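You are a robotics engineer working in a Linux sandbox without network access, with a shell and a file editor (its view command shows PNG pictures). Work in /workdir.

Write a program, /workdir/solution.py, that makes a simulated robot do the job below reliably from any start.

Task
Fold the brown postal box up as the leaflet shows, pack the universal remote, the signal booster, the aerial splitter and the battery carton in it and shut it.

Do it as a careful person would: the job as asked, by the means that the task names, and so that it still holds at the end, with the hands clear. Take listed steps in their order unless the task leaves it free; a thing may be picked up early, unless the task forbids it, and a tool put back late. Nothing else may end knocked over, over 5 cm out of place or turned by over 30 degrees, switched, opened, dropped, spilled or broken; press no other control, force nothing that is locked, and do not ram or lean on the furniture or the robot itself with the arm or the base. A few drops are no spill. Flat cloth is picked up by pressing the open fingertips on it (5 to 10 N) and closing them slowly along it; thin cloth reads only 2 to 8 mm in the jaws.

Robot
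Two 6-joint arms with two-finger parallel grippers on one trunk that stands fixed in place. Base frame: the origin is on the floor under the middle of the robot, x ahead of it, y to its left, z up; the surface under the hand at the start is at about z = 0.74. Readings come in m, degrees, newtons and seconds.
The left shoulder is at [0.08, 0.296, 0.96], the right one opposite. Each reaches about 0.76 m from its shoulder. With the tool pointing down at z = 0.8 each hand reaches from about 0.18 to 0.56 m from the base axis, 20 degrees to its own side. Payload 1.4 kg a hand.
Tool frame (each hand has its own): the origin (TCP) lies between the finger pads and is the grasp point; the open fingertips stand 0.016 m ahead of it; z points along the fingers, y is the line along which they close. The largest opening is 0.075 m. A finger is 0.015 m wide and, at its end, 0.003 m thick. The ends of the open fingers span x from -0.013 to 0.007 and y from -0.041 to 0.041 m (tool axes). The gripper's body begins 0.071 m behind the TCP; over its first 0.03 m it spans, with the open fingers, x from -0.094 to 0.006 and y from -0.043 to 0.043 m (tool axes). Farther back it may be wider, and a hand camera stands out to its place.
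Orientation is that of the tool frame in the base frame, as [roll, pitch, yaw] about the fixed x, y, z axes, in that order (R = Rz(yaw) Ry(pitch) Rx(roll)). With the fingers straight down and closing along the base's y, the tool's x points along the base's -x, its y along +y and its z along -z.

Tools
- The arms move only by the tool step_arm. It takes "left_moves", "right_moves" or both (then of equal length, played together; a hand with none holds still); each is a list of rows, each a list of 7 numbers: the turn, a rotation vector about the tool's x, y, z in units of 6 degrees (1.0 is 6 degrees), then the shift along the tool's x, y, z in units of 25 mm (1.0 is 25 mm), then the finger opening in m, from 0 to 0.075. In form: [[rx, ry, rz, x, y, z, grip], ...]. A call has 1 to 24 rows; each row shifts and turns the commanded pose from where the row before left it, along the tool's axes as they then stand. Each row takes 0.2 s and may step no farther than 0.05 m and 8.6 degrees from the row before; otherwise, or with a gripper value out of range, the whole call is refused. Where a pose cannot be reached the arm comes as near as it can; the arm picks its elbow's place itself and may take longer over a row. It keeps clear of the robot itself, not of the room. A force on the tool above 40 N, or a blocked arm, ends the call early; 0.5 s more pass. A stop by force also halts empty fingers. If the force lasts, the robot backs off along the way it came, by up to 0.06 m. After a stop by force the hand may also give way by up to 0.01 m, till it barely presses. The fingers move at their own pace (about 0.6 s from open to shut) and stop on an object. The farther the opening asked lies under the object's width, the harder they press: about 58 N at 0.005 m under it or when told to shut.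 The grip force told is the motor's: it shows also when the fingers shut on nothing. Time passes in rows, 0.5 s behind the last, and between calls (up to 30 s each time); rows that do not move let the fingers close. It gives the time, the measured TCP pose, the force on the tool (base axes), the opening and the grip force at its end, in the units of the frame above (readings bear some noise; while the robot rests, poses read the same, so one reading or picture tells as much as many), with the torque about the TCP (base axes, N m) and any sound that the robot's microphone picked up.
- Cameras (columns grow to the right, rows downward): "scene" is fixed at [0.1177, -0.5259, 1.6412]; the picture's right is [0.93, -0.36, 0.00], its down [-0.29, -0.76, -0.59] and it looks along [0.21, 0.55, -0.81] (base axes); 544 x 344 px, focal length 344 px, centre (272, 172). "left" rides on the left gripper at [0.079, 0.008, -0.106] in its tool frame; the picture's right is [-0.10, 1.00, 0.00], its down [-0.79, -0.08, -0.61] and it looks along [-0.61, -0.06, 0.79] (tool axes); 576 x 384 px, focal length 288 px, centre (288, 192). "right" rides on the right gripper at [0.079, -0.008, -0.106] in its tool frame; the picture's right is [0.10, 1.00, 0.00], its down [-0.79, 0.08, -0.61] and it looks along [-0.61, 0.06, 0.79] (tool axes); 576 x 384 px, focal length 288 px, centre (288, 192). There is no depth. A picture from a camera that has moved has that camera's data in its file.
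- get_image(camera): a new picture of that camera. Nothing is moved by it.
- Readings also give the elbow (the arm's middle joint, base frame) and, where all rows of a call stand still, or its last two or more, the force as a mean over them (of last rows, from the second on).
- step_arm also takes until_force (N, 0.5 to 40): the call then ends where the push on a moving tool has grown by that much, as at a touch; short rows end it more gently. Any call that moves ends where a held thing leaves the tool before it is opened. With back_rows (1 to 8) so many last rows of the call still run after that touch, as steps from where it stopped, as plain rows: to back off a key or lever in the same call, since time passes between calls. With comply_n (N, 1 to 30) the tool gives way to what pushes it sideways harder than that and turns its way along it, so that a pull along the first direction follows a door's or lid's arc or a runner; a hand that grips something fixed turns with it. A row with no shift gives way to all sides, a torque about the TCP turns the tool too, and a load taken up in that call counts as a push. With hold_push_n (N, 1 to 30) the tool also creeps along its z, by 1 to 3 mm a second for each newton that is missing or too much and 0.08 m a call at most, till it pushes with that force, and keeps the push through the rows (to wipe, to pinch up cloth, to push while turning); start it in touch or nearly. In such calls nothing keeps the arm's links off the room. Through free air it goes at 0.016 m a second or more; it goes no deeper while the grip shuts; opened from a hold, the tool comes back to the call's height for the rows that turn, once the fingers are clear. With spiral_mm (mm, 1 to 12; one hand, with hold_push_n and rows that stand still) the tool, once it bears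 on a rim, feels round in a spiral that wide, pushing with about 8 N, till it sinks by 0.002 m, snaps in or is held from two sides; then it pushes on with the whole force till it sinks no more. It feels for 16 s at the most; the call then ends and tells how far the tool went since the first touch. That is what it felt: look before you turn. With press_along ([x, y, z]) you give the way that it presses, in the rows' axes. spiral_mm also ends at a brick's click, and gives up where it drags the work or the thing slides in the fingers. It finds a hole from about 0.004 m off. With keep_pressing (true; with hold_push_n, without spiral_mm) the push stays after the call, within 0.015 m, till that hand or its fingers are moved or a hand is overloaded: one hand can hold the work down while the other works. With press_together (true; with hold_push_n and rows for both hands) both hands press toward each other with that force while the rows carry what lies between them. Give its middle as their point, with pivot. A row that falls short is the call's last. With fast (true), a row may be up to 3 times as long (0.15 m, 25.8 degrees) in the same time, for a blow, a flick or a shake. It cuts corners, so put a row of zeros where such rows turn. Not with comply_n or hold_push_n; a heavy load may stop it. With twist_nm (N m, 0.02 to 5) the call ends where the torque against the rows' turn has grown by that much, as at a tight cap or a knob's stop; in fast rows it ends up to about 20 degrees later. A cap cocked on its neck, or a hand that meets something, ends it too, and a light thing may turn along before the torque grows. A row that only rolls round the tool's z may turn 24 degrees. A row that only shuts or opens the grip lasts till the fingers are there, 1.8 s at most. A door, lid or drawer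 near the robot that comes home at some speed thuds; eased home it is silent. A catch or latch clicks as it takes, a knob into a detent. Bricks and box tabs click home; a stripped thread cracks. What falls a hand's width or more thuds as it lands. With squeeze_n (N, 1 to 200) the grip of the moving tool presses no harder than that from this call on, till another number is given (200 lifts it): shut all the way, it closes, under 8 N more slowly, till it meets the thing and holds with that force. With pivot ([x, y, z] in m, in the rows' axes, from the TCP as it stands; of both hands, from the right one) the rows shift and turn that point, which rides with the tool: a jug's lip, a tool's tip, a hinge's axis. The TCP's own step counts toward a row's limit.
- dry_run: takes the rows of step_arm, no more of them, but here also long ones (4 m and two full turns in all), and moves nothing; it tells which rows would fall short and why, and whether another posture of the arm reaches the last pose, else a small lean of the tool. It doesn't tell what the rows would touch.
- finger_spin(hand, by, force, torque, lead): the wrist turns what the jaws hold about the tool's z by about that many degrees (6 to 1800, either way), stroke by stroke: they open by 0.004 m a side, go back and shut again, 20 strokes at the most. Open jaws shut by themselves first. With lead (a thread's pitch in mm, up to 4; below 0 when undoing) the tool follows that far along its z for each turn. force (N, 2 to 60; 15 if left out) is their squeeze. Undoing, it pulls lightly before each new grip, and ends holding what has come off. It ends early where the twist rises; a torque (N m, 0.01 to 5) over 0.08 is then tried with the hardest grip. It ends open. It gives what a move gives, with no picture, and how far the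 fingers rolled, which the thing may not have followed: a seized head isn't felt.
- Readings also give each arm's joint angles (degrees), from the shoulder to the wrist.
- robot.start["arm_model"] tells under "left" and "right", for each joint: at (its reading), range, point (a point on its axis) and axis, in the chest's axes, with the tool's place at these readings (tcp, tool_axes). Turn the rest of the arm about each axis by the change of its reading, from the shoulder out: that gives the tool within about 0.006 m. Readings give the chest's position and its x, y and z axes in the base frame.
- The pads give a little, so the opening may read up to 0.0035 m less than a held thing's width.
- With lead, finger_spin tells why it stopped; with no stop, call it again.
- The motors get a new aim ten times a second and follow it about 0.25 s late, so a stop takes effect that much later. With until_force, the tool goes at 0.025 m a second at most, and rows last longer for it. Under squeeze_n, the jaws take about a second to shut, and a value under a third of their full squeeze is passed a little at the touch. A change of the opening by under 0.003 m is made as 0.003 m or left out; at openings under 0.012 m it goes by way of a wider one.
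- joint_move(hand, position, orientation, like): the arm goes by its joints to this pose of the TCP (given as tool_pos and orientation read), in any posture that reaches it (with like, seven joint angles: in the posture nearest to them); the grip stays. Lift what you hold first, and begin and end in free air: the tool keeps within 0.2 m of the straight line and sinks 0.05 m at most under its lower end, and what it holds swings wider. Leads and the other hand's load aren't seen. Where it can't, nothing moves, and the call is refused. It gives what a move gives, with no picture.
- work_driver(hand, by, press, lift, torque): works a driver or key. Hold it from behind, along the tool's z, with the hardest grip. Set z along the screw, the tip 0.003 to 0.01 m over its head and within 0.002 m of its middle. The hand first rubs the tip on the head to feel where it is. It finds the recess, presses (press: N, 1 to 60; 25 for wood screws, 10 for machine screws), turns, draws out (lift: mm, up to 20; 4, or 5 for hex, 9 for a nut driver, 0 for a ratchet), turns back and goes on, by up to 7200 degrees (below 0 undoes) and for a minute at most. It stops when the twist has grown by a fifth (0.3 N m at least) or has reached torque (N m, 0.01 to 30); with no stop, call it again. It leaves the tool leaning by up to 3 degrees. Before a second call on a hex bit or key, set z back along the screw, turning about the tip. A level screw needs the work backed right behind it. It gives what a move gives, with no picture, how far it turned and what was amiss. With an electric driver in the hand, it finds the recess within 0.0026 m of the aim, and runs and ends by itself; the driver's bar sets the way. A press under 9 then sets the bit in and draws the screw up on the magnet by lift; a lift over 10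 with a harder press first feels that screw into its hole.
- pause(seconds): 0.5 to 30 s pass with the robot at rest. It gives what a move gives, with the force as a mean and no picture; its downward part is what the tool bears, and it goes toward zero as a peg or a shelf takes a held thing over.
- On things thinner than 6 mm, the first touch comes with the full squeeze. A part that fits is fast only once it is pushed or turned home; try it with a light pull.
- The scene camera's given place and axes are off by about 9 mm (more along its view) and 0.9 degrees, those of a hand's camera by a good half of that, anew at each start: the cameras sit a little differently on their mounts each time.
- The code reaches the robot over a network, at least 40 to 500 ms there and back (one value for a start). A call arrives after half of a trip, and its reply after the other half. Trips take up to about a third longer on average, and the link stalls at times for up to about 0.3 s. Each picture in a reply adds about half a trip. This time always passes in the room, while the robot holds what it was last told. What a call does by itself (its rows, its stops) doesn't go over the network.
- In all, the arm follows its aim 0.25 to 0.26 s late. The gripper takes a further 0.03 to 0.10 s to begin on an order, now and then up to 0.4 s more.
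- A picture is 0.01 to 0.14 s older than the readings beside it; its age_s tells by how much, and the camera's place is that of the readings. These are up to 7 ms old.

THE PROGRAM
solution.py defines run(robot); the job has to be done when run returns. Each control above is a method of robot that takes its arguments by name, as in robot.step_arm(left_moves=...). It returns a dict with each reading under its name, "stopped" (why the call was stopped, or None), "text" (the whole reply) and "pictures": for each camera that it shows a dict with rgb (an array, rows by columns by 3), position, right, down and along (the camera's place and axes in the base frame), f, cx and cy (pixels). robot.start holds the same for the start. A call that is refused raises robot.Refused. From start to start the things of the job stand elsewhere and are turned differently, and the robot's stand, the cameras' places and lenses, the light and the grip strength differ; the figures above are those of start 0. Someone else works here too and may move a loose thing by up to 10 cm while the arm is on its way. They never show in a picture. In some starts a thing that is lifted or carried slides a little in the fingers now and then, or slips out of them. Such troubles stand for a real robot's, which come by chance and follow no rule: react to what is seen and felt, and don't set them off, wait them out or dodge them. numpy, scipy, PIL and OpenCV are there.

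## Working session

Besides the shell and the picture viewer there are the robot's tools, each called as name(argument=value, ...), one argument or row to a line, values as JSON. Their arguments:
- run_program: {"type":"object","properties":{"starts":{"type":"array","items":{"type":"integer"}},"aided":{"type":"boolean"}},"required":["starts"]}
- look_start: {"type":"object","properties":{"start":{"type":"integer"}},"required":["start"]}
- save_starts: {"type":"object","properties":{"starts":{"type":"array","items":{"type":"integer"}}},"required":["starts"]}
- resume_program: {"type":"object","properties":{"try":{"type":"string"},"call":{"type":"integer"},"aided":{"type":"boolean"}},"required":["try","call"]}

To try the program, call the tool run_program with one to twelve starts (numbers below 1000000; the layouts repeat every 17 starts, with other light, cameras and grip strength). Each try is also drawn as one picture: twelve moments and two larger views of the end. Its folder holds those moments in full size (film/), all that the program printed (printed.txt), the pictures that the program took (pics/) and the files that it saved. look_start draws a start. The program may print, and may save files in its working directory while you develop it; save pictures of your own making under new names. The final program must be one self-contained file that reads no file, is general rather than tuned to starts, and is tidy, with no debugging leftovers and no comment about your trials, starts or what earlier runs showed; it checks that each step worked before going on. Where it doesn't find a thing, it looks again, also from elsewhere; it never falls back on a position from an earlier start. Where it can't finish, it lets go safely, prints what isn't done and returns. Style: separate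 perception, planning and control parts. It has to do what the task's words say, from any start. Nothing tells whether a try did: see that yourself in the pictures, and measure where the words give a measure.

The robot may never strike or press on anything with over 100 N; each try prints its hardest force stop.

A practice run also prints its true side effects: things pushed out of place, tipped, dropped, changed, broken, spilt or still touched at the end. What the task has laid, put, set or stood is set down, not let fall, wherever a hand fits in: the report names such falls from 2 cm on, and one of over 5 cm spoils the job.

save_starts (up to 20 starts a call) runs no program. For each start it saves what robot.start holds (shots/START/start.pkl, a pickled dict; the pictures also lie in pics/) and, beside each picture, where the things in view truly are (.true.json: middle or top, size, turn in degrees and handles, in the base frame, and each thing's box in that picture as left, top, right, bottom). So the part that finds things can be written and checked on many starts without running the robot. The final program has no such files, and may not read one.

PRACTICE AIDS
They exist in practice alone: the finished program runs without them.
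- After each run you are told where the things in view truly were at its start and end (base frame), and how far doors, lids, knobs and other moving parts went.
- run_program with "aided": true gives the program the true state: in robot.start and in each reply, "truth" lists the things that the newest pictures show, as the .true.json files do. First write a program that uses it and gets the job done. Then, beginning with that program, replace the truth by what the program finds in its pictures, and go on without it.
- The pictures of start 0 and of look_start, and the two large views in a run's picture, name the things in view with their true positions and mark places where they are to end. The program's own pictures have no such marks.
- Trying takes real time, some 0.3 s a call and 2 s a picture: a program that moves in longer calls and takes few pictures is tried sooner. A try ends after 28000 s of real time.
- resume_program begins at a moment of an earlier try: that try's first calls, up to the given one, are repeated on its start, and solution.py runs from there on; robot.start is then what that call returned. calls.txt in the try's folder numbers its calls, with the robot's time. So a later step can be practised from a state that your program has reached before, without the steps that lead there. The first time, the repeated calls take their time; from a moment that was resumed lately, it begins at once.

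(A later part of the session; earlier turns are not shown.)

View /workdir/runs/120_start230/film.png

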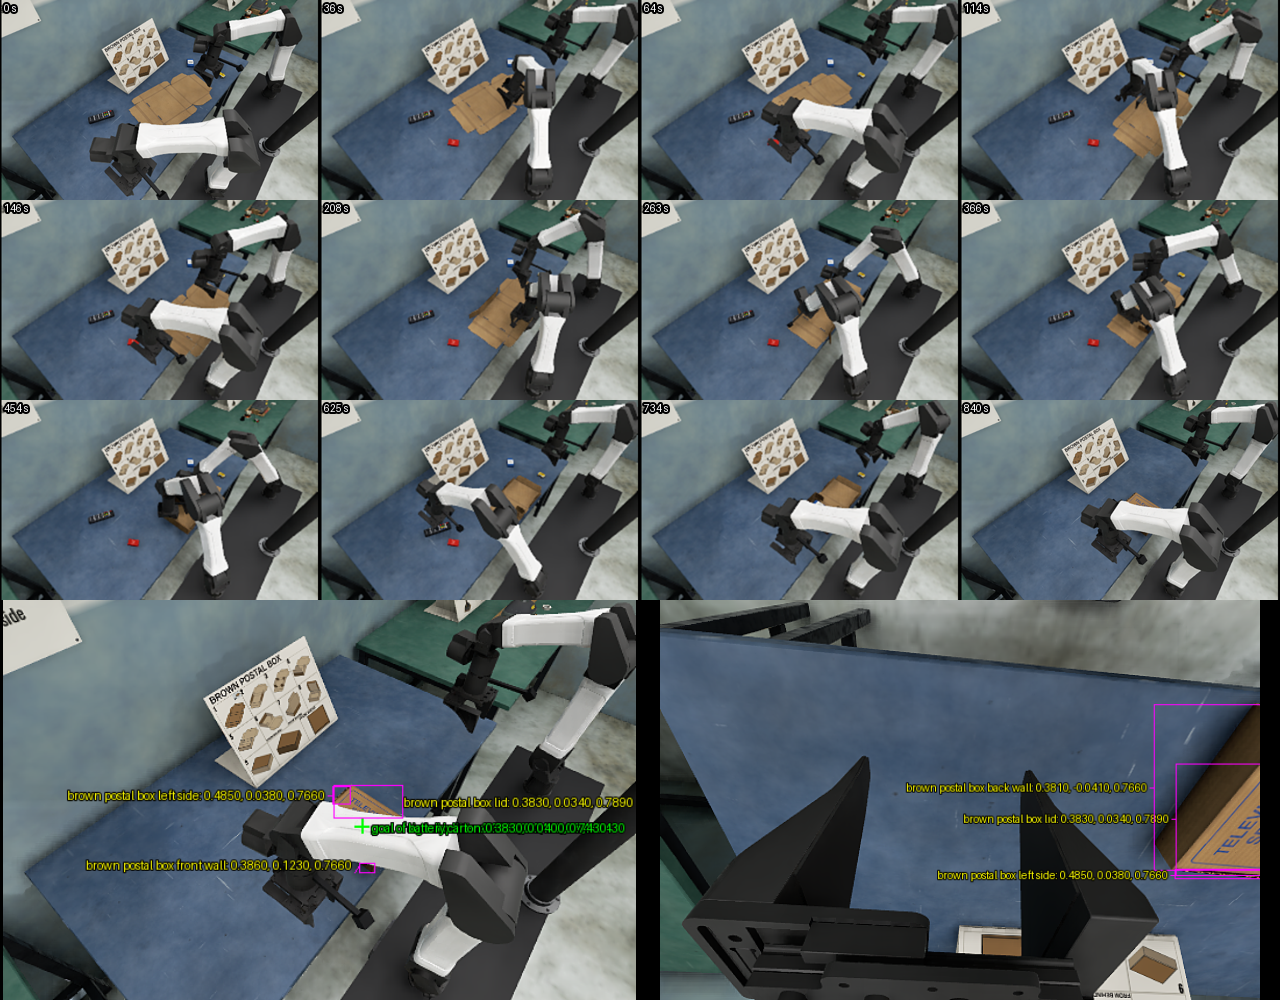

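View /workdir/tmp/leaf16.png

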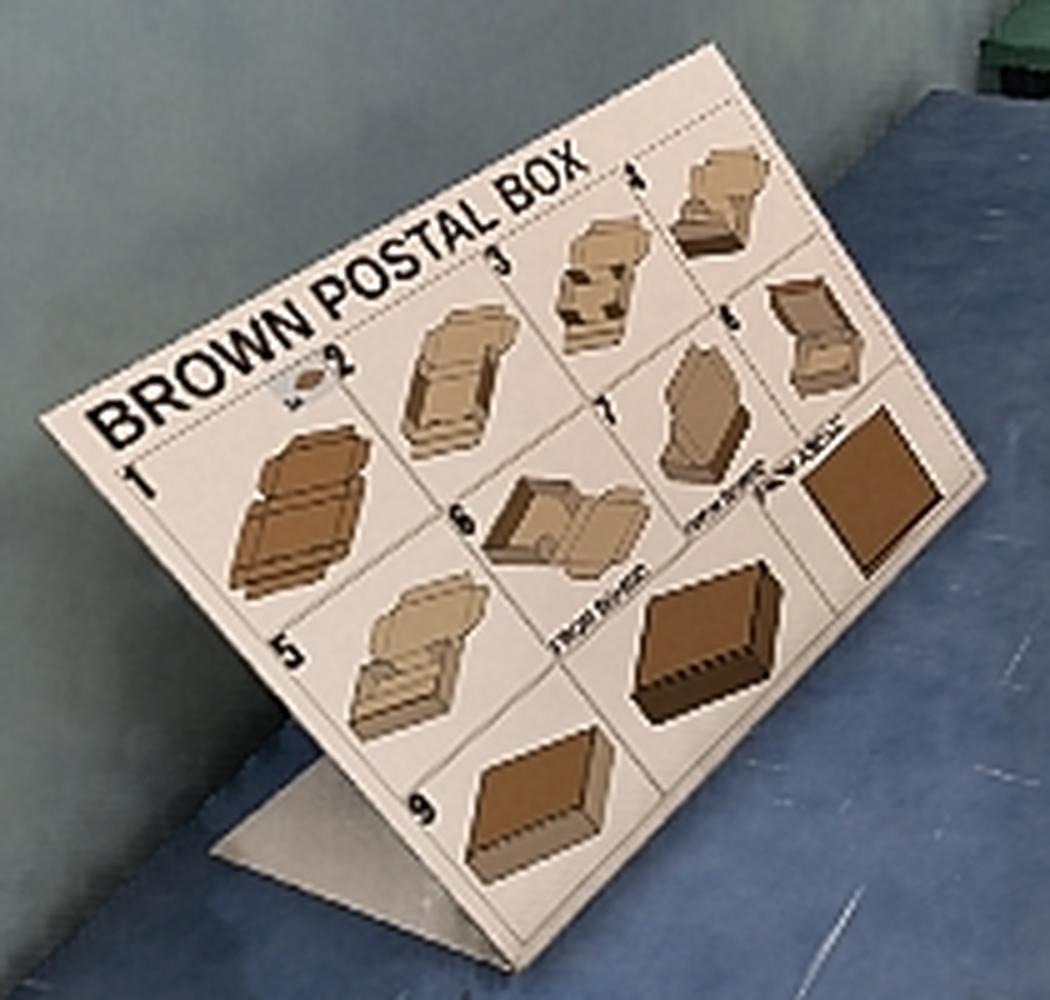

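```bash
cd /workdir && wc -l src/*.py && cat src/folding.py
```

```text
   229 src/control.py
   592 src/folding.py
    96 src/geometry.py
   184 src/handling.py
    94 src/job.py
   146 src/models.py
   467 src/perception.py
   274 src/planning.py
   146 src/surveying.py
  2228 total
from handling import *

# ======================================================================================================================
# Steps: folding the box
# ======================================================================================================================


class Hold:
    """A shut hand that presses the box down at a spot while the other one works."""

    def __init__(self, w, arm, spot, tilt=32, push=20):
        self.w, self.arm, self.spot, self.push = w, arm, spot, push
        self.R = tool(EX, EY if arm is w.front_hand else -EY, tilt)

    def at(self, height, push=0.0):
        return self.w.aim(self.spot + vec(z=height), self.R, grip=0, force=vec(z=-push))

    def press(self):
        self.w.move({self.arm: self.at(12)})
        self.w.move({self.arm: [self.at(3), self.at(3, self.push)]}, step=0.006)

    def ease(self):
        self.w.move({self.arm: [self.at(3), self.at(12)]}, step=0.01)

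    def __enter__(self):
        self.w.travel({self.arm: self.at(75)})
        self.press()
        return self

    def __exit__(self, trouble, *_):
        if trouble is None:
            self.ease()
            back = -0.04 * self.at(0).T[:3, 2] * [1, 1, 0]
            self.w.move({self.arm: [self.at(70), Aim(shifted(self.at(100).T, back))]})


def slide_box(w, goal, push=10):
    """Slides the box over the table under one fingertip of each hand."""
    spots = {w.front_hand: (vec(22, -32, 3), tool(EX, EY, 25)), w.lid_hand: (vec(20, 190, 3), tool(EX, -EY, 20))}
    if w.packed:
        spots = {w.front_hand: (vec(20, 105, 3), tool(EX, EY, 22)), w.lid_hand: (vec(20, 245, 3), tool(EX, -EY, 22))}

    def aims(frame, height=0, force=0.0, ahead=None):
        result = {}
        for arm, (spot, R) in spots.items():
            place = apply(frame, (spot + vec(z=height)) * MM)
            drag = 0 if ahead is None else 0.6 * unit(apply(ahead, spot * MM) - place + 1e-9)
            result[arm] = w.aim(apply(inv(w.box), place) / MM, w.box[:3, :3].T @ goal[:3, :3] @ R, grip=0)
            result[arm].force = force * (drag - EZ)
        return result

    def through(*stages):
        return {arm: [stage[arm] for stage in stages] for arm in spots}

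    w.rise(*spots)
    w.travel(aims(w.box, 75), rest=2)
    w.look(w.lid_hand)
    start, (distance, angle) = w.box, gap(w.box, goal)
    shares = np.linspace(0, 1, int(max(distance / 0.012, angle / 3)) + 2)[1:]
    w.move(aims(start, 9))
    w.move(through(aims(start), aims(start, force=push)), step=0.006)
    way = [aims(blend(start, goal, t), 0, push, blend(start, goal, t + 0.01)) for t in shares]
    w.move(through(*way), step=0.015, rest=2)
    w.move(through(aims(goal, force=push), aims(goal), aims(goal, 9)), step=0.01)
    w.move(aims(goal, 140), rest=2)
    w.box = goal
    try:
        w.look(w.lid_hand, slide=(0.01, 2.5))
    except Trouble:
        find_box_again(w)


def bring_box(w, goal):
    """Slides the box to a place. The fingertips slip on it, so they are led a little beyond."""
    middle, lost = vec(20, 80) * MM, vec()
    for slid in range(6):
        distance, angle = gap(w.box, goal)
        if max(distance / 0.016, angle / 5) < (1.8 if w.packed else 0.75 if slid else 1):
            return
        centre, way = apply(goal, middle), unit(apply(goal, middle) - apply(w.box, middle) + 1e-9)
        turn = rot(EZ, np.clip(0.45 * wrap(heading(goal[:, 1]) - heading(w.box[:, 1])), -10, 10))
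        target = pose(centre - turn @ centre + way * np.clip(0.55 * lost @ way, 0, 0.012), turn) @ goal
        slide_box(w, target)
        lost = apply(target, middle) - apply(w.box, middle)
    if gap(w.box, goal)[0] > 0.03 or gap(w.box, goal)[1] > 8:
        raise Trouble('the box does not slide to its place')


def lift_edge(w, arm, name, edge, inward, along, top=24):
    """Gives a flat panel a first bend: one finger pins the card down, the other pinches its edge and rolls it up."""
    def at(roll, opening, grip, force, z=3, inset=72):
        R = tool(along, -inward, roll)
        return w.aim(edge + inward * (inset - outward) + vec(z=z), R, pad(R, -inward, (opening + 3) * MM), grip * MM,
                     vec(z=-force))

    pinching = ((-3.4, 73, 72), (-2.8, 71, 69), (-2.2, 70, 66), (-1.6, 70, 63), (-1, 70, 60), (0, 70, 57), (2, 70, 0),
                (5, 69, 0))
    for dip, outward in ((0.8, 0), (2, 0), (0.8, 2.5), (0, 2.5)):      # the outer finger must land beside the edge
        w.travel({arm: at(-3, 75, 75, 0, 75, 74)})
        for z in (16, 10):
            w.move({arm: at(-3, 75, 75, 0, z, 74)}, rest=2)
            w.look(arm)
        w.move({arm: [at(-3, 75, 75, 0, inset=74), at(-4 - dip, 75, 75, 20, inset=74)]}, step=0.004)
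        push = 29 + np.clip(21 - arm.force[2], -9, 5)
        w.move({arm: at(-4 - dip, 75, 75, push, inset=74)}, step=0.004)
        w.move({arm: [at(roll - dip, opening, grip, push) for roll, opening, grip in pinching]}, squeeze_n=15)
        span = np.clip(arm.opening / MM, 55, 69)
        w.move({arm: [at(roll, span - roll ** 2 / 150, 0, push, inset=72 - (69 - span) / 2)
                      for roll in np.linspace(7, top, int(top / 4))]})
        slipped = arm.opening < 0.05
        w.move({arm: [at(top, 70, 75, push / 2, 3, 70), at(top, 75, 75, 0, 3, 70), at(top - 5, 75, 75, 0, 12, 68),
                      at(20, 75, 75, 0, 22, 70), at(28, 75, 75, 0, 20, 100)]}, rest=2, squeeze_n=200)
        w.expect({name: 0}, 5)
        w.look(arm, [{name: angle} for angle in (0, 12, 26)], slide=(0.008, 2.0) if slipped else (0.002, 0.7))
        if w.folds[name] > (9 if slipped else 6):
            return
    raise Trouble(f'the edge of the {name} does not come up')


class Panel:
    """A side, a wing or the flap: a panel that is raised by a finger's pad and bent well past its angle."""

    def __init__(self, w, name, arm, hinge, inward, depth, along):
        self.w, self.name, self.arm = w, name, arm
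        self.hinge, self.inward, self.depth, self.along = hinge, inward, depth, along
        self.R = tool(along, inward, 8) if name == 'flap' else tool(along, 8 * inward - 15 * along, 17)
        self.point = pad(self.R, inward)

    def start(self):
        """The first bend, unless the panel has it already."""
        edge = self.hinge - self.inward * self.depth - self.along * (0 if self.name == 'flap' else 7)
        if self.w.folds[self.name] <= 6:
            lift_edge(self.w, self.arm, self.name, edge, self.inward, self.along)
        else:
            self.w.travel({self.arm: self.beside(self.w.folds[self.name], -60, 9)})

    def beside(self, angle, overlap, back=0.0, push=0.0):
        """The pad on the panel's edge, its end reaching `overlap` below it."""
        c, s = cos_sin(angle)
        out, up = self.depth * c + 1.5 * s + back, 1.5 + max(self.depth * s - overlap, 0.5)
        place = self.hinge - self.inward * out + vec(z=up)
        return self.w.aim(place, self.R, self.point, OPEN, self.inward * push)

    def on(self, angle, push=0.0, back=0.0):
        """The finger on the panel's outer face."""
        spot = (self.hinge - self.inward * (self.depth - 11))[:2]
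        place, normal = against(self.name, {**self.w.folds, self.name: angle}, spot, self.R, self.point)
        return self.w.aim(place - back * normal, self.R, self.point, OPEN, normal * push)

    def ready(self):
        if self.w.folds[self.name] < 45:
            self.w.move({self.arm: self.beside(self.w.folds[self.name], -15, 9)})

    def bend(self, angle, push, rest):
        """Raises the panel, bends it to that angle for `rest` rows and lets it spring back."""
        w, arm, start = self.w, self.arm, self.w.folds[self.name]
        if start < 70:
            w.move({arm: [self.beside(start, -15, 9), self.beside(start, 0, 9)]}, rest=2)
            w.look(arm)
            start = w.folds[self.name]
            overlap = min(14, self.depth * cos_sin(start)[1] - 1)
            w.move({arm: self.beside(start, overlap + 2, 7)}, rest=2)
            way = [self.beside(start, overlap + 2, 2), self.beside(start, overlap, 0, 4)]
            way += [self.beside(a, np.interp(a, [start, start + 40], [overlap, 14]), 0, 4)
                    for a in np.arange(start + 7, 80, 9)]
        else:
            w.move({arm: self.beside(start - 10, -20, 10)})
            way = [self.beside(start - 10, 14, 10)]
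        pushes = (4, 6, push) if start < 70 else (0, 2, push)      # a crease that has been bent before is softer
        way += [self.on(a, np.interp(a, [90, 135, max(angle, 136)], pushes)) for a in np.linspace(90, angle, 8)]
        w.move({arm: way}, step=0.012, rest=rest)
        w.move({arm: [self.on(angle - 10, 0, 3), self.beside(max(angle - 50, 78), -12, 2)]}, step=0.01)
        w.move({arm: self.beside(90, -45)})

    def measure(self, expected):
        """The panel's angle, from where its top edge stands out against the table."""
        w, above = self.w, self.hinge + self.inward * 45 + self.along * 10 + vec(z=100)
        w.travel({self.arm: w.aim(above, tool(self.along), grip=OPEN)}, rest=2)
        w.expect({self.name: expected}, 8)
        w.look(self.arm, [{self.name: angle} for angle in (expected, 60, 30, 8)], slide=(0.002, 0.7))
        return w.folds[self.name]


def raise_side(w, s):
    side = Panel(w, named('side', s), w.front_hand, vec(s * 101.5, -25), vec(-s), 49.3, -EY)
    w.travel({w.lid_hand: w.aim(vec(20, 150, 110), tool(EX, -EY, 32), grip=0)})
    side.start()
    side.ready()
    with Hold(w, w.lid_hand, vec(10, 55)):
        for angle, push, rest in ((156, 20, 14), (160, 25, 20), (163, 28, 24)):
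            side.bend(angle, push, rest)
            w.expect({named('front ear', s): -33, named('back ear', s): -33}, 8)
            if side.measure(87) > 82:
                return
    raise Trouble(f'the {side.name} does not stay up')


def ear_name(s, end):
    return named('front ear' if end < 0 else 'back ear', s)


def fold_ear(w, s, end, top=160):
    """Sweeps an ear round into the box with the outer finger's pad; the inner finger passes wide of its end."""
    name, side = ear_name(s, end), named('side', s)
    arm, spot = (w.front_hand, vec(20, 60)) if end < 0 else (w.lid_hand, vec(22, -32))

    def at(angle, up=0.0, push=0.0):
        lean = np.interp(angle, [50, 150], [5, -14])
        lean += np.interp(angle, [30, 70, 110, 150], [0, 1, 1, 0]) * (90 - w.folds[side])
        R = rot(EY, s * lean) @ tool(end * EY, -end * EY, 38)
        opening = np.interp(angle, [-30, 10], [0.065, 0.042])
        point = pad(R, vec(-s), opening)
        touch = (s * 116, end * np.interp(angle, [10, 60, 110, 150], [122, 117, 117, 121]))
        place, normal = against(name, {**w.folds, name: angle}, touch, R, point)
        return w.aim(place + vec(z=up), R, point, opening, normal * push)

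    def measure():
        w.travel({arm: at(95, 70)}, rest=2)
        shot = w.look(arm, [{name: angle} for angle in (88, 45, 10, -33)])
        w.expect({name: find_fold(shot, inv(w.box) @ shot.camera, w.folds, name, np.arange(-44, 125, 3))}, 3)

    def sweep():
        first = max(w.folds[name] - 25, -55)
        angles = np.r_[np.arange(first + 15, 100, 14), np.linspace(100, top, 6)]
        w.travel({arm: at(first, 60)}, rest=2)
        w.look(arm)
        way = [at(first)] + [at(a, push=np.interp(a, [-40, 0, 160], [0, 1.5, 3])) for a in angles]
        w.move({arm: way}, step=0.015, rest=3)
        w.move({arm: [at(top - back, up) for back, up in ((15, 5), (35, 12), (55, 25), (65, 70))]}, step=0.02)
        w.expect({side: w.folds[side] - 4, name: 10}, 5)

    w.rise(arm)
    w.travel({arm: w.aim(vec(0, end * 170, 120), tool(end * EY, -end * EY, 20))})
    with Hold(w, w.other(arm), spot):
        if w.folds[name] > 0:
            measure()
        for _ in range(3):
            if w.folds[name] <= 72:
                sweep()
                measure()
        w.rise(arm)
    if w.folds[name] <= 72:
        raise Trouble(f'the {name} does not stay in')


def square_side(w, arm, s):
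    """Nudges a side, which the ears have drawn outward, upright again."""
    R = tool(EY, -EY, 30)

    def at(x, z, push=0.0):
        return w.aim(vec(s * x, 25, z), R, pad(R, vec(-s), 0.04), 0.04, vec(-s * push))

    w.move({arm: [at(122, 85), at(122, 33)]})
    w.move({arm: [at(108, 33), at(101, 33, 3)]}, step=0.008, rest=3)
    w.move({arm: [at(118, 33), at(118, 85)]})
    w.expect({named('side', s): 88}, 4)


def square_sides(w):
    arm = w.lid_hand
    view = w.aim(vec(0, 90, 170), tool(EY), grip=OPEN)
    w.travel({arm: view})
    with Hold(w, w.front_hand, vec(22, -30)):
        todo = (1, -1)
        for _ in range(3):
            for s in todo:
                square_side(w, arm, s)
            w.travel({arm: view}, rest=2)
            w.look(arm)
            todo = [s for s in (1, -1) if w.folds[named('side', s)] < 84]
            if not todo:
                return
    raise Trouble('the sides lean outward')


FRONT_STATES = [dict(front=front, rim=rim, inner=inner) for front, rim, inner in (
    (0, 0, 0), (0, 5, 9), (25, 8, 12), (45, 15, 20), (50, 40, 15), (52, 51, 64), (70, 60, 80), (89, 90, 89))]


def at_front(w, y, z, tilt, opening, force=(0, 0, 0), grip=None, x=12):
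    """The front hand with the end of its inner finger at y, z."""
    R = tool(EX, EY, tilt)
    return w.aim(vec(x, y, z), R, pad(R, -EY, opening * MM), opening * MM if grip is None else grip, force)


def scoop_front(w, arm, opening):
    """Gets a fingertip under the front wall's free end and raises the wall, opening the jaws. Returns the way back."""
    def rising(angle, back=0.0, up=0.0, push=0.0):
        T = panel_poses({**w.folds, 'front': angle})['inner']
        _, y, z = apply(T, vec(0, -162 + 4 * (opening > 0), -6) * MM) / MM
        tilt, wide = np.interp(angle, [30, 90], [35, 44 if opening else 22]), np.interp(angle, [45, 88], [0, opening])
        return at_front(w, y - back, max(z, 2) + up, tilt, wide, T[:3, 2] * push)

    start = max(w.folds['front'] - 10, 0)
    w.move({arm: [rising(start, 42, 50), rising(start, 38, 6)]}, rest=2)
    w.look(arm)
    way = [rising(start, 33), rising(start, 13)] + [rising(a, push=2.5) for a in np.linspace(start + 10, 88, 9)]
    w.move({arm: way}, step=0.015, rest=1)
    return [rising(70), rising(50), rising(32, 10), rising(32, 15, 60)]


def crease_rim(w, arm):
    """Takes the inner wall and the rim between the pads and turns them together, so that the rim's own crease gives."""
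    def at(rim, back=0.0, grip=0.0):
        poses = panel_poses({**w.folds, 'front': 47, 'rim': rim})
        return w.aim(apply(poses['rim'], vec(12, -132.5 - back, 1.5) * MM) / MM, tool(EX, EY, 43 - rim), grip=grip,
                     force=-poses['front'][:3, 2] * np.interp(rim, [10, 40], [0, 3]))

    w.move({arm: at(10, 72, 0.05)}, rest=2)
    w.expect({'front': 41, 'rim': w.folds['rim'] + 2, 'inner': w.folds['inner'] + 3}, 4)
    w.look(arm)
    w.move({arm: [at(10, 10, 0.05), at(10, 0, 0.03), at(10, 0, 0.016)]}, step=0.015, rest=1)
    w.move({arm: at(10)}, rest=3)
    w.move({arm: [at(rim) for rim in np.linspace(16, 64, 9)]}, rest=3)
    w.move({arm: [at(45), at(30), at(30, 0, 0.04)]}, rest=2)
    w.move({arm: at(30, 75, 0.04)})
    w.expect({'front': 40, 'rim': 28, 'inner': 9}, 5)


def roll_front(w, arm):
    """Raises the front wall and, with the outer finger against it, rolls its upper part over the ears."""
    def rolling(angle, outer):
        (c, s), off = cos_sin(angle), np.interp(angle, [0, 90], [5, 1.5])
        y, z = -79 + 29 * s - off * c, 53 + 29 * c + off * s
        span = y - outer, z - 37
        return at_front(w, y, z, heading(span), np.hypot(*span), vec(0, c, -s) * 5 + vec(y=2))

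    if w.folds['rim'] < 20:
        w.move({arm: scoop_front(w, arm, 0)})
        crease_rim(w, arm)
    scoop_front(w, arm, 56)
    rows = ((30, -108), (45, -96), (60, -88), (75, -86), (86, -86))
    w.move({arm: [rolling(*row) for row in rows if row[0] > w.folds['rim'] + w.folds['inner'] - 5]}, step=0.006, rest=1)


def right_front(w, arm):
    """Pushes a front wall that is rolled over, but has sprung outward, upright between the open fingers."""
    def at(angle, up=0.0, push=0.0):
        (c, s), (across, rise) = cos_sin(angle), 75 * np.array(cos_sin(36))
        return at_front(w, -81.7 - 34 * c - 3 * s + across, 34 * s + rise + up, 36, 75, vec(y=push))

    start = max(w.folds['front'] - 22, 15)
    w.move({arm: [at(start, 50), at(start)]}, rest=2)
    way = [at(a, 0, 4) for a in np.linspace(start + 15, 90, 6)] + [at_front(w, -46, 66, 32, 47, (0, 2, -2))]
    w.move({arm: way}, step=0.01, rest=1)


def tuck_front(w, arm):
    """Folds the inner wall down between the fingers."""
    at = partial(at_front, w)
    w.move({arm: [at(-46, 50, 22, 44, (0, 0, -5)), at(-46, 40, 16, 40, (0, 0, -5))]}, step=0.004, rest=1)
    if arm.force[2] > 18:
        raise Trouble('the inner wall does not fold down')
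    w.move({arm: [at(-46, 25, 8, 38, (0, 0, -4)), at(-47, 10, 0, 36, (0, 0, -2))]}, step=0.005, rest=2)
    w.move({arm: [at(-55, 10, 0, 28), at(-61, 10, 0, 22)]}, step=0.003, rest=2)


def around_wall(w, wall, z, opening, push=0.0, grip=None, x=12):
    """The front hand's fingers on both sides of the double wall, whose middle is at y = wall."""
    return at_front(w, wall + opening / 2, z, 0, opening, (0, 0, -push), grip, x)


def feel_wall(w, arm, wall):
    """Clamps the double wall for a moment and returns where its middle is."""
    w.move({arm: around_wall(w, wall, 11, 9.8, grip=0)}, step=0.003, rest=5)
    if not 0.005 < arm.opening < 0.012:
        raise Trouble('the double wall is not between the fingers')
    wall = apply(inv(w.box), apply(arm.pose(), TIP))[1] / MM
    let_go(w, arm, 0.017)
    return wall


def force_tabs(w, arm, hold, wall):
    """For stiff creases: the jaws guide the tabs over their slots, then the other hand bears on the wall's top.

    The first press, with loose jaws, softens the crease. The guiding grip must be light, or it holds the tabs up.
    """
    around = partial(around_wall, w, wall, 14, x=-45)
    top, between = Hold(w, hold.arm, vec(70, wall - 9, 51), tilt=73, push=18), w.aim(vec(50, 0, 75), tool(EX, -EY, 50))
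    w.move({arm: around(17)}, step=0.01, rest=2)
    hold.ease()
    w.move({hold.arm: [between, top.at(30)]}, rest=2)
    for guide in (None, 9, 9.5, 8.5, 9.5):
        if guide:
            w.move({arm: around(guide)}, rest=4)
        top.press()
        for opening, push in ((guide, 22), (guide, 26), (14, 29)):
            if guide and w.clicks < 2:
                w.move({arm: around(opening), hold.arm: top.at(2, push)}, step=0.005, rest=4)
        if apply(hold.arm.pose(), TIP)[2] < TABLE + 0.015:
            raise Trouble('the finger has slipped off the front wall')
        top.ease()
        if w.clicks >= 2:
            break
    w.move({hold.arm: [top.at(30), between]})
    hold.press()
    let_go(w, arm, 0.022)
    if w.clicks < 2:
        raise Trouble('the tabs of the front wall do not click home')


def lock_front(w, arm, hold):
    """Strokes the double wall's tabs down into their slots and presses them home from above."""
    def on_top(z, push=0.0):
        return w.aim(vec(12, wall + 4.5, z), tool(unit(EX + EY)), grip=0, force=vec(z=-push))

    wall = feel_wall(w, arm, -78.3)
    around = partial(around_wall, w, wall)
    w.move({arm: around(18, 17)}, rest=1)
    w.move({arm: around(18, 9.8, grip=0)}, rest=7, squeeze_n=14)
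    w.move({arm: around(9, 9.8, 20, grip=0)}, step=0.003, rest=3)
    w.move({arm: around(11, 9.8, grip=0)}, rest=1)
    let_go(w, arm, 0.022 if w.clicks >= 2 else 0.017)
    if w.clicks < 2:
        force_tabs(w, arm, hold, wall)
        w.move({arm: around(11, 22)}, step=0.015, rest=2)
        wall = feel_wall(w, arm, wall)
    w.move({arm: [around_wall(w, wall, z, 22) for z in (12, 72)]}, step=0.015, rest=2)
    w.move({arm: on_top(68)}, rest=2)
    w.move({arm: [on_top(54), on_top(52, 12), on_top(52, 30)]}, step=0.004, rest=3)
    w.move({arm: [on_top(54), on_top(72)]}, rest=1)
    w.rise(arm)


def front_is_locked(w):
    return w.clicks >= 2 and w.folds['front'] > 80 and w.folds['rim'] + w.folds['inner'] > 165


def fold_front(w):
    arm = w.front_hand
    if front_is_locked(w):
        return
    w.clicks = 0
    w.travel({w.lid_hand: w.aim(vec(20, 150, 110), tool(EX, -EY, 32), grip=0)})
    if w.folds['front'] + w.folds['rim'] + w.folds['inner'] <= 6:
        lift_edge(w, arm, 'inner', vec(18, -185.3), EY, EX, top=33)
    w.travel({arm: at_front(w, -190, 45 + 90 * cos_sin(w.folds['front'])[1], 30, 0)})
    with Hold(w, w.lid_hand, vec(20, 15)) as hold:
        (roll_front if w.folds['rim'] + w.folds['inner'] < 80 else right_front)(w, arm)
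        tuck_front(w, arm)
        lock_front(w, arm, hold)
    w.expect(dict.fromkeys(('side+', 'side-', 'front ear+', 'front ear-'), 89), 2)
    w.expect(FRONT_STATES[-1], 3)
    stand_by(w, w.lid_hand)
    look_over(w, arm, -20, FRONT_STATES[-4:])
    if not front_is_locked(w):
        raise Trouble('the tabs of the front wall are not home')


def fold_lid_panel(w, panel, attempts, expected, least):
    if w.doubts[panel.name] and panel.measure(expected) > least:      # an earlier attempt has left it up
        return
    w.travel({w.front_hand: w.aim(vec(15, 60, 130), tool(EX, EY, 32), grip=0)})
    panel.start()
    panel.ready()
    with Hold(w, w.front_hand, vec(15, 150)):
        for attempt in attempts:
            panel.bend(*attempt)
            if panel.measure(expected) > least:
                return
    raise Trouble(f'the {panel.name} does not stay up')


def fold_wing(w, s):
    wing = Panel(w, named('wing', s), w.lid_hand, vec(s * 96.8, 238), vec(-s), 41.6, EY)
    fold_lid_panel(w, wing, ((165, 11, 10), (168, 14, 18), (172, 18, 24)), 95, 91)


def fold_flap(w):
    """The flap is left short of square: it then presses on the front wall from inside and keeps the lid shut."""
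    flap = Panel(w, 'flap', w.lid_hand, vec(15, 283.5), -EY, 41.5, EX)
    fold_lid_panel(w, flap, ((128, 6, 6), (134, 6, 8), (142, 7, 10)), 68, 60)


# ======================================================================================================================
# Steps: shutting the lid
# ======================================================================================================================

LID_STATES = [dict(back=back, lid=lid, flap=flap) for back, lid, flap in (
    (88, 92, 88), (86, 84, 80), (80, 65, 68), (65, 50, 68), (50, 40, 68), (32, 18, 66), (13, 7, 66), (0, 0, 66))]


def swing_lid(w, arm):
    """Swings the lid up by a wing and back, which leaves it far enough off the table for a finger to get under it."""
    def at(angle, grip, up=0):
        back = np.interp(angle, [0, 20, 50, 90], [0, 13, 32, 54])
        wing = panel_poses({**w.folds, 'back': back, 'lid': angle - back})['wing+']
        return w.aim(apply(wing, vec(116, 228, 1.5) * MM) / MM + vec(z=up), tool(EY, -EY, 34 - angle), grip=grip)

    w.travel({arm: at(0, 0.04, 50)}, rest=2)
    w.look(arm)
    w.move({arm: [at(0, 0.04), at(0, 0)]}, rest=4)
    w.move({arm: [at(a, 0) for a in np.linspace(6, 52, 8)]}, step=0.025, rest=3)
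    w.move({arm: [at(a, 0) for a in np.linspace(52, 20, 5)] + [at(20, 0.04)]}, step=0.025, rest=3)
    w.move({arm: at(20, 0.04, 90)}, rest=1)
    w.expect({'back': 13, 'lid': 7}, 4)
    w.expect({'wing+': w.folds['wing+'] - 3}, 4)


def sweep_lid(w, arm):
    """Gets under the lid and sweeps it over: the back wall comes upright and the lid hangs over the box."""
    R = tool(EX, -EY, 45)

    def under(back, lid, spot):
        place, normal = against('lid', {**w.folds, 'back': back, 'lid': lid}, (0, spot), R, TIP)
        return w.aim(place, R, grip=0, force=normal)

    rows = [(13, 7, 262), (22, 13, 262), (32, 18, 262), (43, 24, 260), (56, 28, 255), (68, 28, 235), (78, 30, 215),
            (85, 37, 212), (88, 47, 212), (88, 58, 212)]
    way = [under(*row) for row in rows if row[0] + row[1] > min(w.folds['back'] + w.folds['lid'] - 35, 90)]
    w.travel({arm: w.aim(vec(0, 318, 140), R, grip=0)}, rest=1)
    if len(way) == len(rows):
        way = [w.aim(vec(0, 312, 40), R), w.aim(vec(0, 305, 7), R), w.aim(vec(0, 275, 6), R)] + way
    w.move({arm: way}, step=0.025, rest=1)
    w.expect({'back': 89}, 2)
    w.expect({'lid': 55}, 5)


def astride(w, lid, flap, lever=28, push=(0, 0), up=0.0):
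    """One finger's end on the lid and the other's on the flap, for these fold angles."""
    poses = panel_poses({**w.folds, 'back': 88.5, 'lid': lid, 'flap': flap})
    upper, lower = (apply(poses[name], vec(0, y) * MM) / MM + vec(z=up)
                    for name, y in (('lid', 263.5), ('flap', 283.5 + lever)))
    span = upper - lower
    R = tool(EX, EY, heading(span[1:]))
    return w.aim(upper - span / 2, R, grip=np.linalg.norm(span) * MM, force=(0, push[0], -push[1]))


def steady_lid(w, arm):
    """Sets one finger on the lid, which the other hand holds half shut, and the other in front of the flap."""
    w.look(arm)
    way = [astride(w, 55, 60, 38, up=25)] + [astride(w, lid, 60, 33, (0, 1)) for lid in (56, 61, 66)]
    w.move({arm: way}, step=0.01, rest=2)
    w.expect({'lid': 66}, 4)


def behind_box(w, y, z, push=0.0):
    return w.aim(vec(0, y, z), tool(EX, -EY, 22), force=vec(z=-push))


def back_box(w, arm):
    """Stands a finger on the table behind the back wall, so that the box cannot slide away."""
    at, off_lid = partial(behind_box, w), shifted(arm.pose(), w.box[:3, :3] @ vec(0, 0.08, 0.02))
    w.move({arm: [Aim(off_lid), at(135, 70), at(116, 22)]}, rest=2)
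    w.look(arm)
    w.move({arm: [at(95, 7), at(80, 5), at(80, 0), at(80, 0, 20)]}, step=0.008, rest=1)


def tuck_flap(w, arm):
    """Bends the flap in, lowers it behind the front wall, lets it go and presses the lid home."""
    at = partial(astride, w)
    bending = ((68, 0), (78, 1), (88, 2.5), (98, 4), (108, 5), (120, 6))
    lowering = ((70, 120, 28, (6, 1.5)), (74, 118, 27, (6, 1.5)), (78, 116, 25, (6, 2)), (80.5, 112, 21, (6, 3)),
                (83, 106, 16, (6, 4)))
    releasing = ((83.5, 75, 18, (2, 4)), (84, 45, 26, (0, 4)), (85, 20, 36, (0, 4)))
    w.move({arm: [at(66, flap, 28, (push, 1)) for flap, push in bending]}, step=0.006, rest=3)
    for rows in (lowering, releasing):
        w.move({arm: [at(*row) for row in rows]}, step=0.008, rest=2)
    for push in (4, 4, 8):
        w.move({arm: [at(88, 20, 38, (0, 4)), at(92, 20, 38, (0, push))]}, step=0.006, rest=4)
        if arm.pose()[2, 3] < at(92, 20, 38).T[2, 3] + 0.005:
            break
        w.move({arm: at(82, 20, 38)}, step=0.006, rest=2)
    w.move({arm: [at(92, 20, 38, up=up) for up in (5, 30, 90)]}, step=0.015)


def shut_lid(w):
    front, back = w.front_hand, w.lid_hand
    stand_by(w, back)
    rim = Hold(w, front, vec(0, -79.5, 49), tilt=42, push=14)
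    w.travel({front: rim.at(50)}, rest=2)
    w.look(front)
    rim.press()
    if w.folds['back'] + w.folds['lid'] < 16:
        swing_lid(w, back)
    sweep_lid(w, back)
    upright = tool(EX, EY, 25)
    w.move({front: [rim.at(3), w.aim(rim.spot + vec(0, -15, 12), rim.R), w.aim(vec(0, -125, 100), upright),
                    w.aim(vec(0, -110, 165), upright, grip=0.05)]}, step=0.025, rest=2)
    steady_lid(w, front)
    back_box(w, back)
    tuck_flap(w, front)
    w.move({back: [behind_box(w, y, z) for y, z in ((80, 0), (100, 12), (150, 110))]}, step=0.02)
    check_lid(w)


def check_lid(w):
    stand_by(w, *w.arms.values())
    w.expect(LID_STATES[0], 6)
    look_over(w, w.lid_hand, 40, LID_STATES)
    if w.folds['back'] < 80 or w.folds['back'] + w.folds['lid'] < 175:
        raise Trouble('the lid does not stay shut')
```

```bash
cd /workdir && cat src/control.py; ls *.py *.sh *.md 2>/dev/null
```

```text
from perception import *

# ======================================================================================================================
# Control
# ======================================================================================================================


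class Trouble(Exception):
    """A step has not worked out."""


class Aim:
    """A wanted tool pose in the base frame, with the opening and the force that a point of the tool is to exert."""

    def __init__(self, T, grip=None, force=(0, 0, 0), point=TIP):
        self.T, self.grip, self.force, self.point = T, grip, np.array(force, float), point


class Arm:
    """One arm's readings, its calibration, and the pose that it was last told."""

    def __init__(self, name, start):
        self.name = name
        self.update(start)
        self.commanded, self.grip, self.adrift = self.read, OPEN, False
        self.given_mount = self.mount = inv(self.read) @ Shot(name, start['pictures'][name]).camera
        self.offsets, self.gains, self.hidden = np.zeros(6), np.ones(3), None
        self.shift, self.twist = vec(), np.eye(3)

    def update(self, reading):
        own = {key[len(self.name) + 1:]: value for key, value in reading.items() if key.startswith(self.name)}
        self.read = pose(own['tool_pos'], Rotation.from_euler('xyz', own['orientation'], degrees=True).as_matrix())
        self.joints = inverse(self.name, self.read)
        if self.joints is None:
            self.joints = np.delete(own['joint angles'], 2)
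        self.opening, self.force = own['opening'], np.array(own.get('mean force', own['wrist_force']))

    def modelled(self, joints):
        return forward(self.name, joints + self.offsets + sag(self.name, joints))

    def pose(self):
        """Where the tool truly is: by the calibration, and by what the last look has added to it."""
        T = self.modelled(self.joints)
        return pose(T[:3, 3] + self.shift, self.twist @ T[:3, :3])

    def command(self, aim):
        """The pose to command so that the soft joints put the tool at the aim and exert its force there."""
        T = pose(aim.T[:3, 3] - self.shift, self.twist.T @ aim.T[:3, :3])
        q = inverse(self.name, T)
        if q is None:
            raise Trouble(f'the {self.name} arm cannot reach {T[:3, 3].round(2)}')
        torque = jacobian(self.name, q).T @ np.r_[aim.force, np.cross(T[:3, :3] @ aim.point, aim.force)]
        q = q - self.offsets - sag(self.name, q) + np.degrees(torque / JOINT_STIFFNESS)
        return forward(self.name, np.clip(q, JOINT_LIMITS[:, 0] + 1.5, JOINT_LIMITS[:, 1] - 1.5))

    def within_reach(self, T):
        """The pose, moved toward the shoulder if the arm would have to stretch out for it."""
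        out = unit((T[:3, 3] - shoulder(self.name)) * [1, 1, 0])
        for nearer in (shifted(T, -back * out) for back in np.arange(0, 0.15, 0.01)):
            q = inverse(self.name, nearer)
            if q is not None and q[2] > JOINT_LIMITS[2, 0] + 12:
                return nearer
        return T

    def track(self, aims, step, by_joints):
        """The rows' poses and openings that lead through the aims."""
        rows, last, grip = [], self.commanded, self.grip
        for aim in aims if isinstance(aims, list) else [aims]:
            T, before, grip = self.command(aim), grip, grip if aim.grip is None else aim.grip
            a, b = inverse(self.name, last), inverse(self.name, T)
            if b is None:
                raise Trouble(f'the {self.name} arm cannot reach {T[:3, 3].round(2)}')
            for count in range(1, 200):
                shares = np.arange(count + 1) / count
                way = [forward(self.name, a + t * (b - a)) if by_joints and a is not None else blend(last, T, t)
                       for t in shares]
                if all(distance <= step and angle <= 8 for distance, angle in map(gap, way, way[1:])):
                    break
            rows += [(P, before + t * (grip - before) if grip else 0) for P, t in zip(way[1:], shares[1:])]
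            last = T
        return rows

    def row(self, T, grip):
        """The step_arm row toward a pose."""
        distance, angle = gap(self.commanded, T)
        T = blend(self.commanded, T, 1 / max(1, distance / 0.049, angle / 8.5))
        D = inv(self.commanded) @ T
        self.commanded, self.grip = T, float(np.clip(grip, 0, OPEN))
        return [*(log_rot(D[:3, :3]) / 6).tolist(), *(D[:3, 3] / 0.025).tolist(), self.grip]


class Rig:
    """The robot: moves both arms and takes pictures."""

    def __init__(self, robot):
        self.robot = robot
        self.arms = {name: Arm(name, robot.start) for name in SIDE}
        self.clicks, self.carrying, self.grasp = 0, None, None

    def other(self, arm):
        return self.arms['left' if arm.name == 'right' else 'right']

    def note(self, reading):
        self.clicks += reading['text'].count('click')
        for arm in self.arms.values():
            arm.update(reading)
        return reading

    def play(self, tracks, **options):
        """Plays {arm: [(pose, opening), ...]}, a row for each."""
        count = max(len(track) for track in tracks.values())
        tracks = {arm: track + track[-1:] * (count - len(track)) for arm, track in tracks.items()}
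        done = 0
        while done < count:
            rows = {arm.name + '_moves': [arm.row(*row) for row in track[done:done + 24]]
                    for arm, track in tracks.items()}
            reading = self.note(self.robot.step_arm(**rows, **options))
            short = re.search(r'(left|right) hand out of reach.*?row (\d+).*?short by ([\d.]+) m and ([\d.]+)',
                              reading['text'])
            if reading['stopped']:
                for arm in self.arms.values():      # a stop leaves both arms where they are, so both are led on again
                    tracks.setdefault(arm, [(arm.commanded, arm.grip)] * count)
                    arm.commanded, arm.adrift = arm.read, True
                if 'held thing' not in reading['stopped']:
                    raise Trouble(reading['stopped'])
                if self.carrying:
                    raise Trouble(f'the {self.carrying} slipped out of the fingers')
                row = re.search(r'row (\d+)', reading['stopped'])
                done = min(done + max(1, int(row.group(1)) - 1 if row else 1), count - 1)
            elif short:
                done += int(short.group(2))
                for arm, track in tracks.items():
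                    arm.commanded, arm.adrift = track[done - 1][0], True
                if float(short.group(3)) > 0.006 or float(short.group(4)) > 3:
                    self.arms[short.group(1)].commanded = self.arms[short.group(1)].read
                    raise Trouble(f'the {short.group(1)} arm cannot take a pose')
            else:
                done += 24

    def anchor(self, arm):
        """After a stop the rows go on from a pose that is only roughly known; a move by the joints sets it anew."""
        T = arm.commanded
        angles = Rotation.from_matrix(T[:3, :3]).as_euler('xyz', degrees=True)
        try:
            self.note(self.robot.joint_move(hand=arm.name, position=T[:3, 3].tolist(), orientation=angles.tolist(),
                                            like=np.insert(arm.joints, 2, 0).tolist()))
            arm.adrift = False
        except self.robot.Refused:
            pass

    def move(self, plans, step=0.03, rest=0, by_joints=False, **options):
        """Leads each arm through its aims, at most `step` a row, and stays for `rest` rows."""
        tracks = {arm: arm.track(aims, step, by_joints) for arm, aims in plans.items()}
        self.play({arm: rows + rows[-1:] * rest for arm, rows in tracks.items()}, **options)

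    def travel(self, plans, rest=0):
        """A longer move through free air."""
        for arm in plans:
            arm.shift, arm.twist = vec(), np.eye(3)
        self.move(plans, step=0.045, rest=rest, by_joints=True)
        for arm in plans:
            if arm.adrift:
                self.anchor(arm)

    def rise(self, *arms, height=0.11):
        poses = {arm: arm.pose() for arm in arms}
        self.move({arm: Aim(arm.within_reach(shifted(T, vec(z=max(0, TABLE + height - T[2, 3])))))
                   for arm, T in poses.items()})

    def withdraw(self):
        """Loosens the jaws and draws each hand back along its fingers; a shut one holds the work down till last."""
        self.play({arm: [(arm.commanded, arm.opening + 0.012 * (arm.opening > 0.001))] * 3
                   for arm in self.arms.values()})
        for arm in sorted(self.arms.values(), key=lambda arm: -arm.opening):
            T = arm.pose()
            if T[2, 3] < TABLE + 0.19:
                back = arm.within_reach(T @ pose(vec(z=-0.06), np.eye(3)))
                self.move({arm: [Aim(T), Aim(back)]}, step=0.012, squeeze_n=200)

    def shoot(self, arm):
        shot = Shot(arm.name, self.robot.get_image(camera=arm.name)['pictures'][arm.name], arm.given_mount)
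        if shot.joints is None:
            shot.joints = arm.joints
        arm.joints = shot.joints
        return self.located(shot)

    def located(self, shot):
        """The shot with its camera's pose and colours by the calibration."""
        arm = self.arms[shot.name]
        shot.camera, shot.gains = arm.modelled(shot.joints) @ arm.mount, arm.gains
        if arm.hidden is not None:
            shot.hidden = arm.hidden if arm.opening > OPEN - 0.004 else filled_in(arm.hidden)
        return shot


class Workplace(Rig):
    """The robot with what it knows of the table, the box and the things."""

    def __init__(self, robot):
        super().__init__(robot)
        self.box = self.front_hand = self.lid_hand = self.far_place = self.near_place = None
        self.edge = self.table = self.leaflet = None
        self.folds, self.doubts = dict(FLAT), dict(FLAT)
        self.places, self.packed = {}, []

    def expect(self, angles, doubt):
        self.folds.update(angles)
        self.doubts.update(dict.fromkeys(angles, doubt))

    def aim(self, place, R, point=TIP, grip=None, force=(0, 0, 0)):
        """Puts a point of the tool at a place of the box frame (mm), with the tool's axes R in that frame."""
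        handed = np.array([1, np.linalg.det(self.box).round(), 1])
        return Aim(self.box @ pose(np.asarray(place) * MM - R @ point, R * handed), grip, self.box[:3, :3] @ force,
                   point * handed)

    def look(self, arm, guesses=({},), slide=(0.003, 1.0), leeway=0.6):
        """Brings the box's place, its folds and the arm's pose up to date by a picture from that hand."""
        shot, reaches = self.shoot(arm), (36, 28, 20, 10, 5, 3) if slide[0] > 0.005 else (20, 10, 5, 3)
        fit = max((OutlineFit(shot, shot.camera, self.box, {**self.folds, **guess}, self.doubts, slide, (0.0015, 0.4),
                              reaches) for guess in guesses), key=lambda fit: fit.merit)
        self.fit = fit
        if fit.against > max(15, leeway * fit.support):
            raise Trouble('the box is not where, or not as, it was last seen')
        if fit.support >= 12:
            seen, modelled = fit.camera @ inv(arm.mount), shot.camera @ inv(arm.mount)
            arm.shift, arm.twist = seen[:3, 3] - modelled[:3, 3], seen[:3, :3] @ modelled[:3, :3].T
            self.box, self.folds, shot.camera = fit.box, fit.folds, fit.camera
            self.doubts = {name: doubt and max(doubt, 1.5) for name, doubt in fit.doubts.items()}
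        return shot
build.py
solution.py
```

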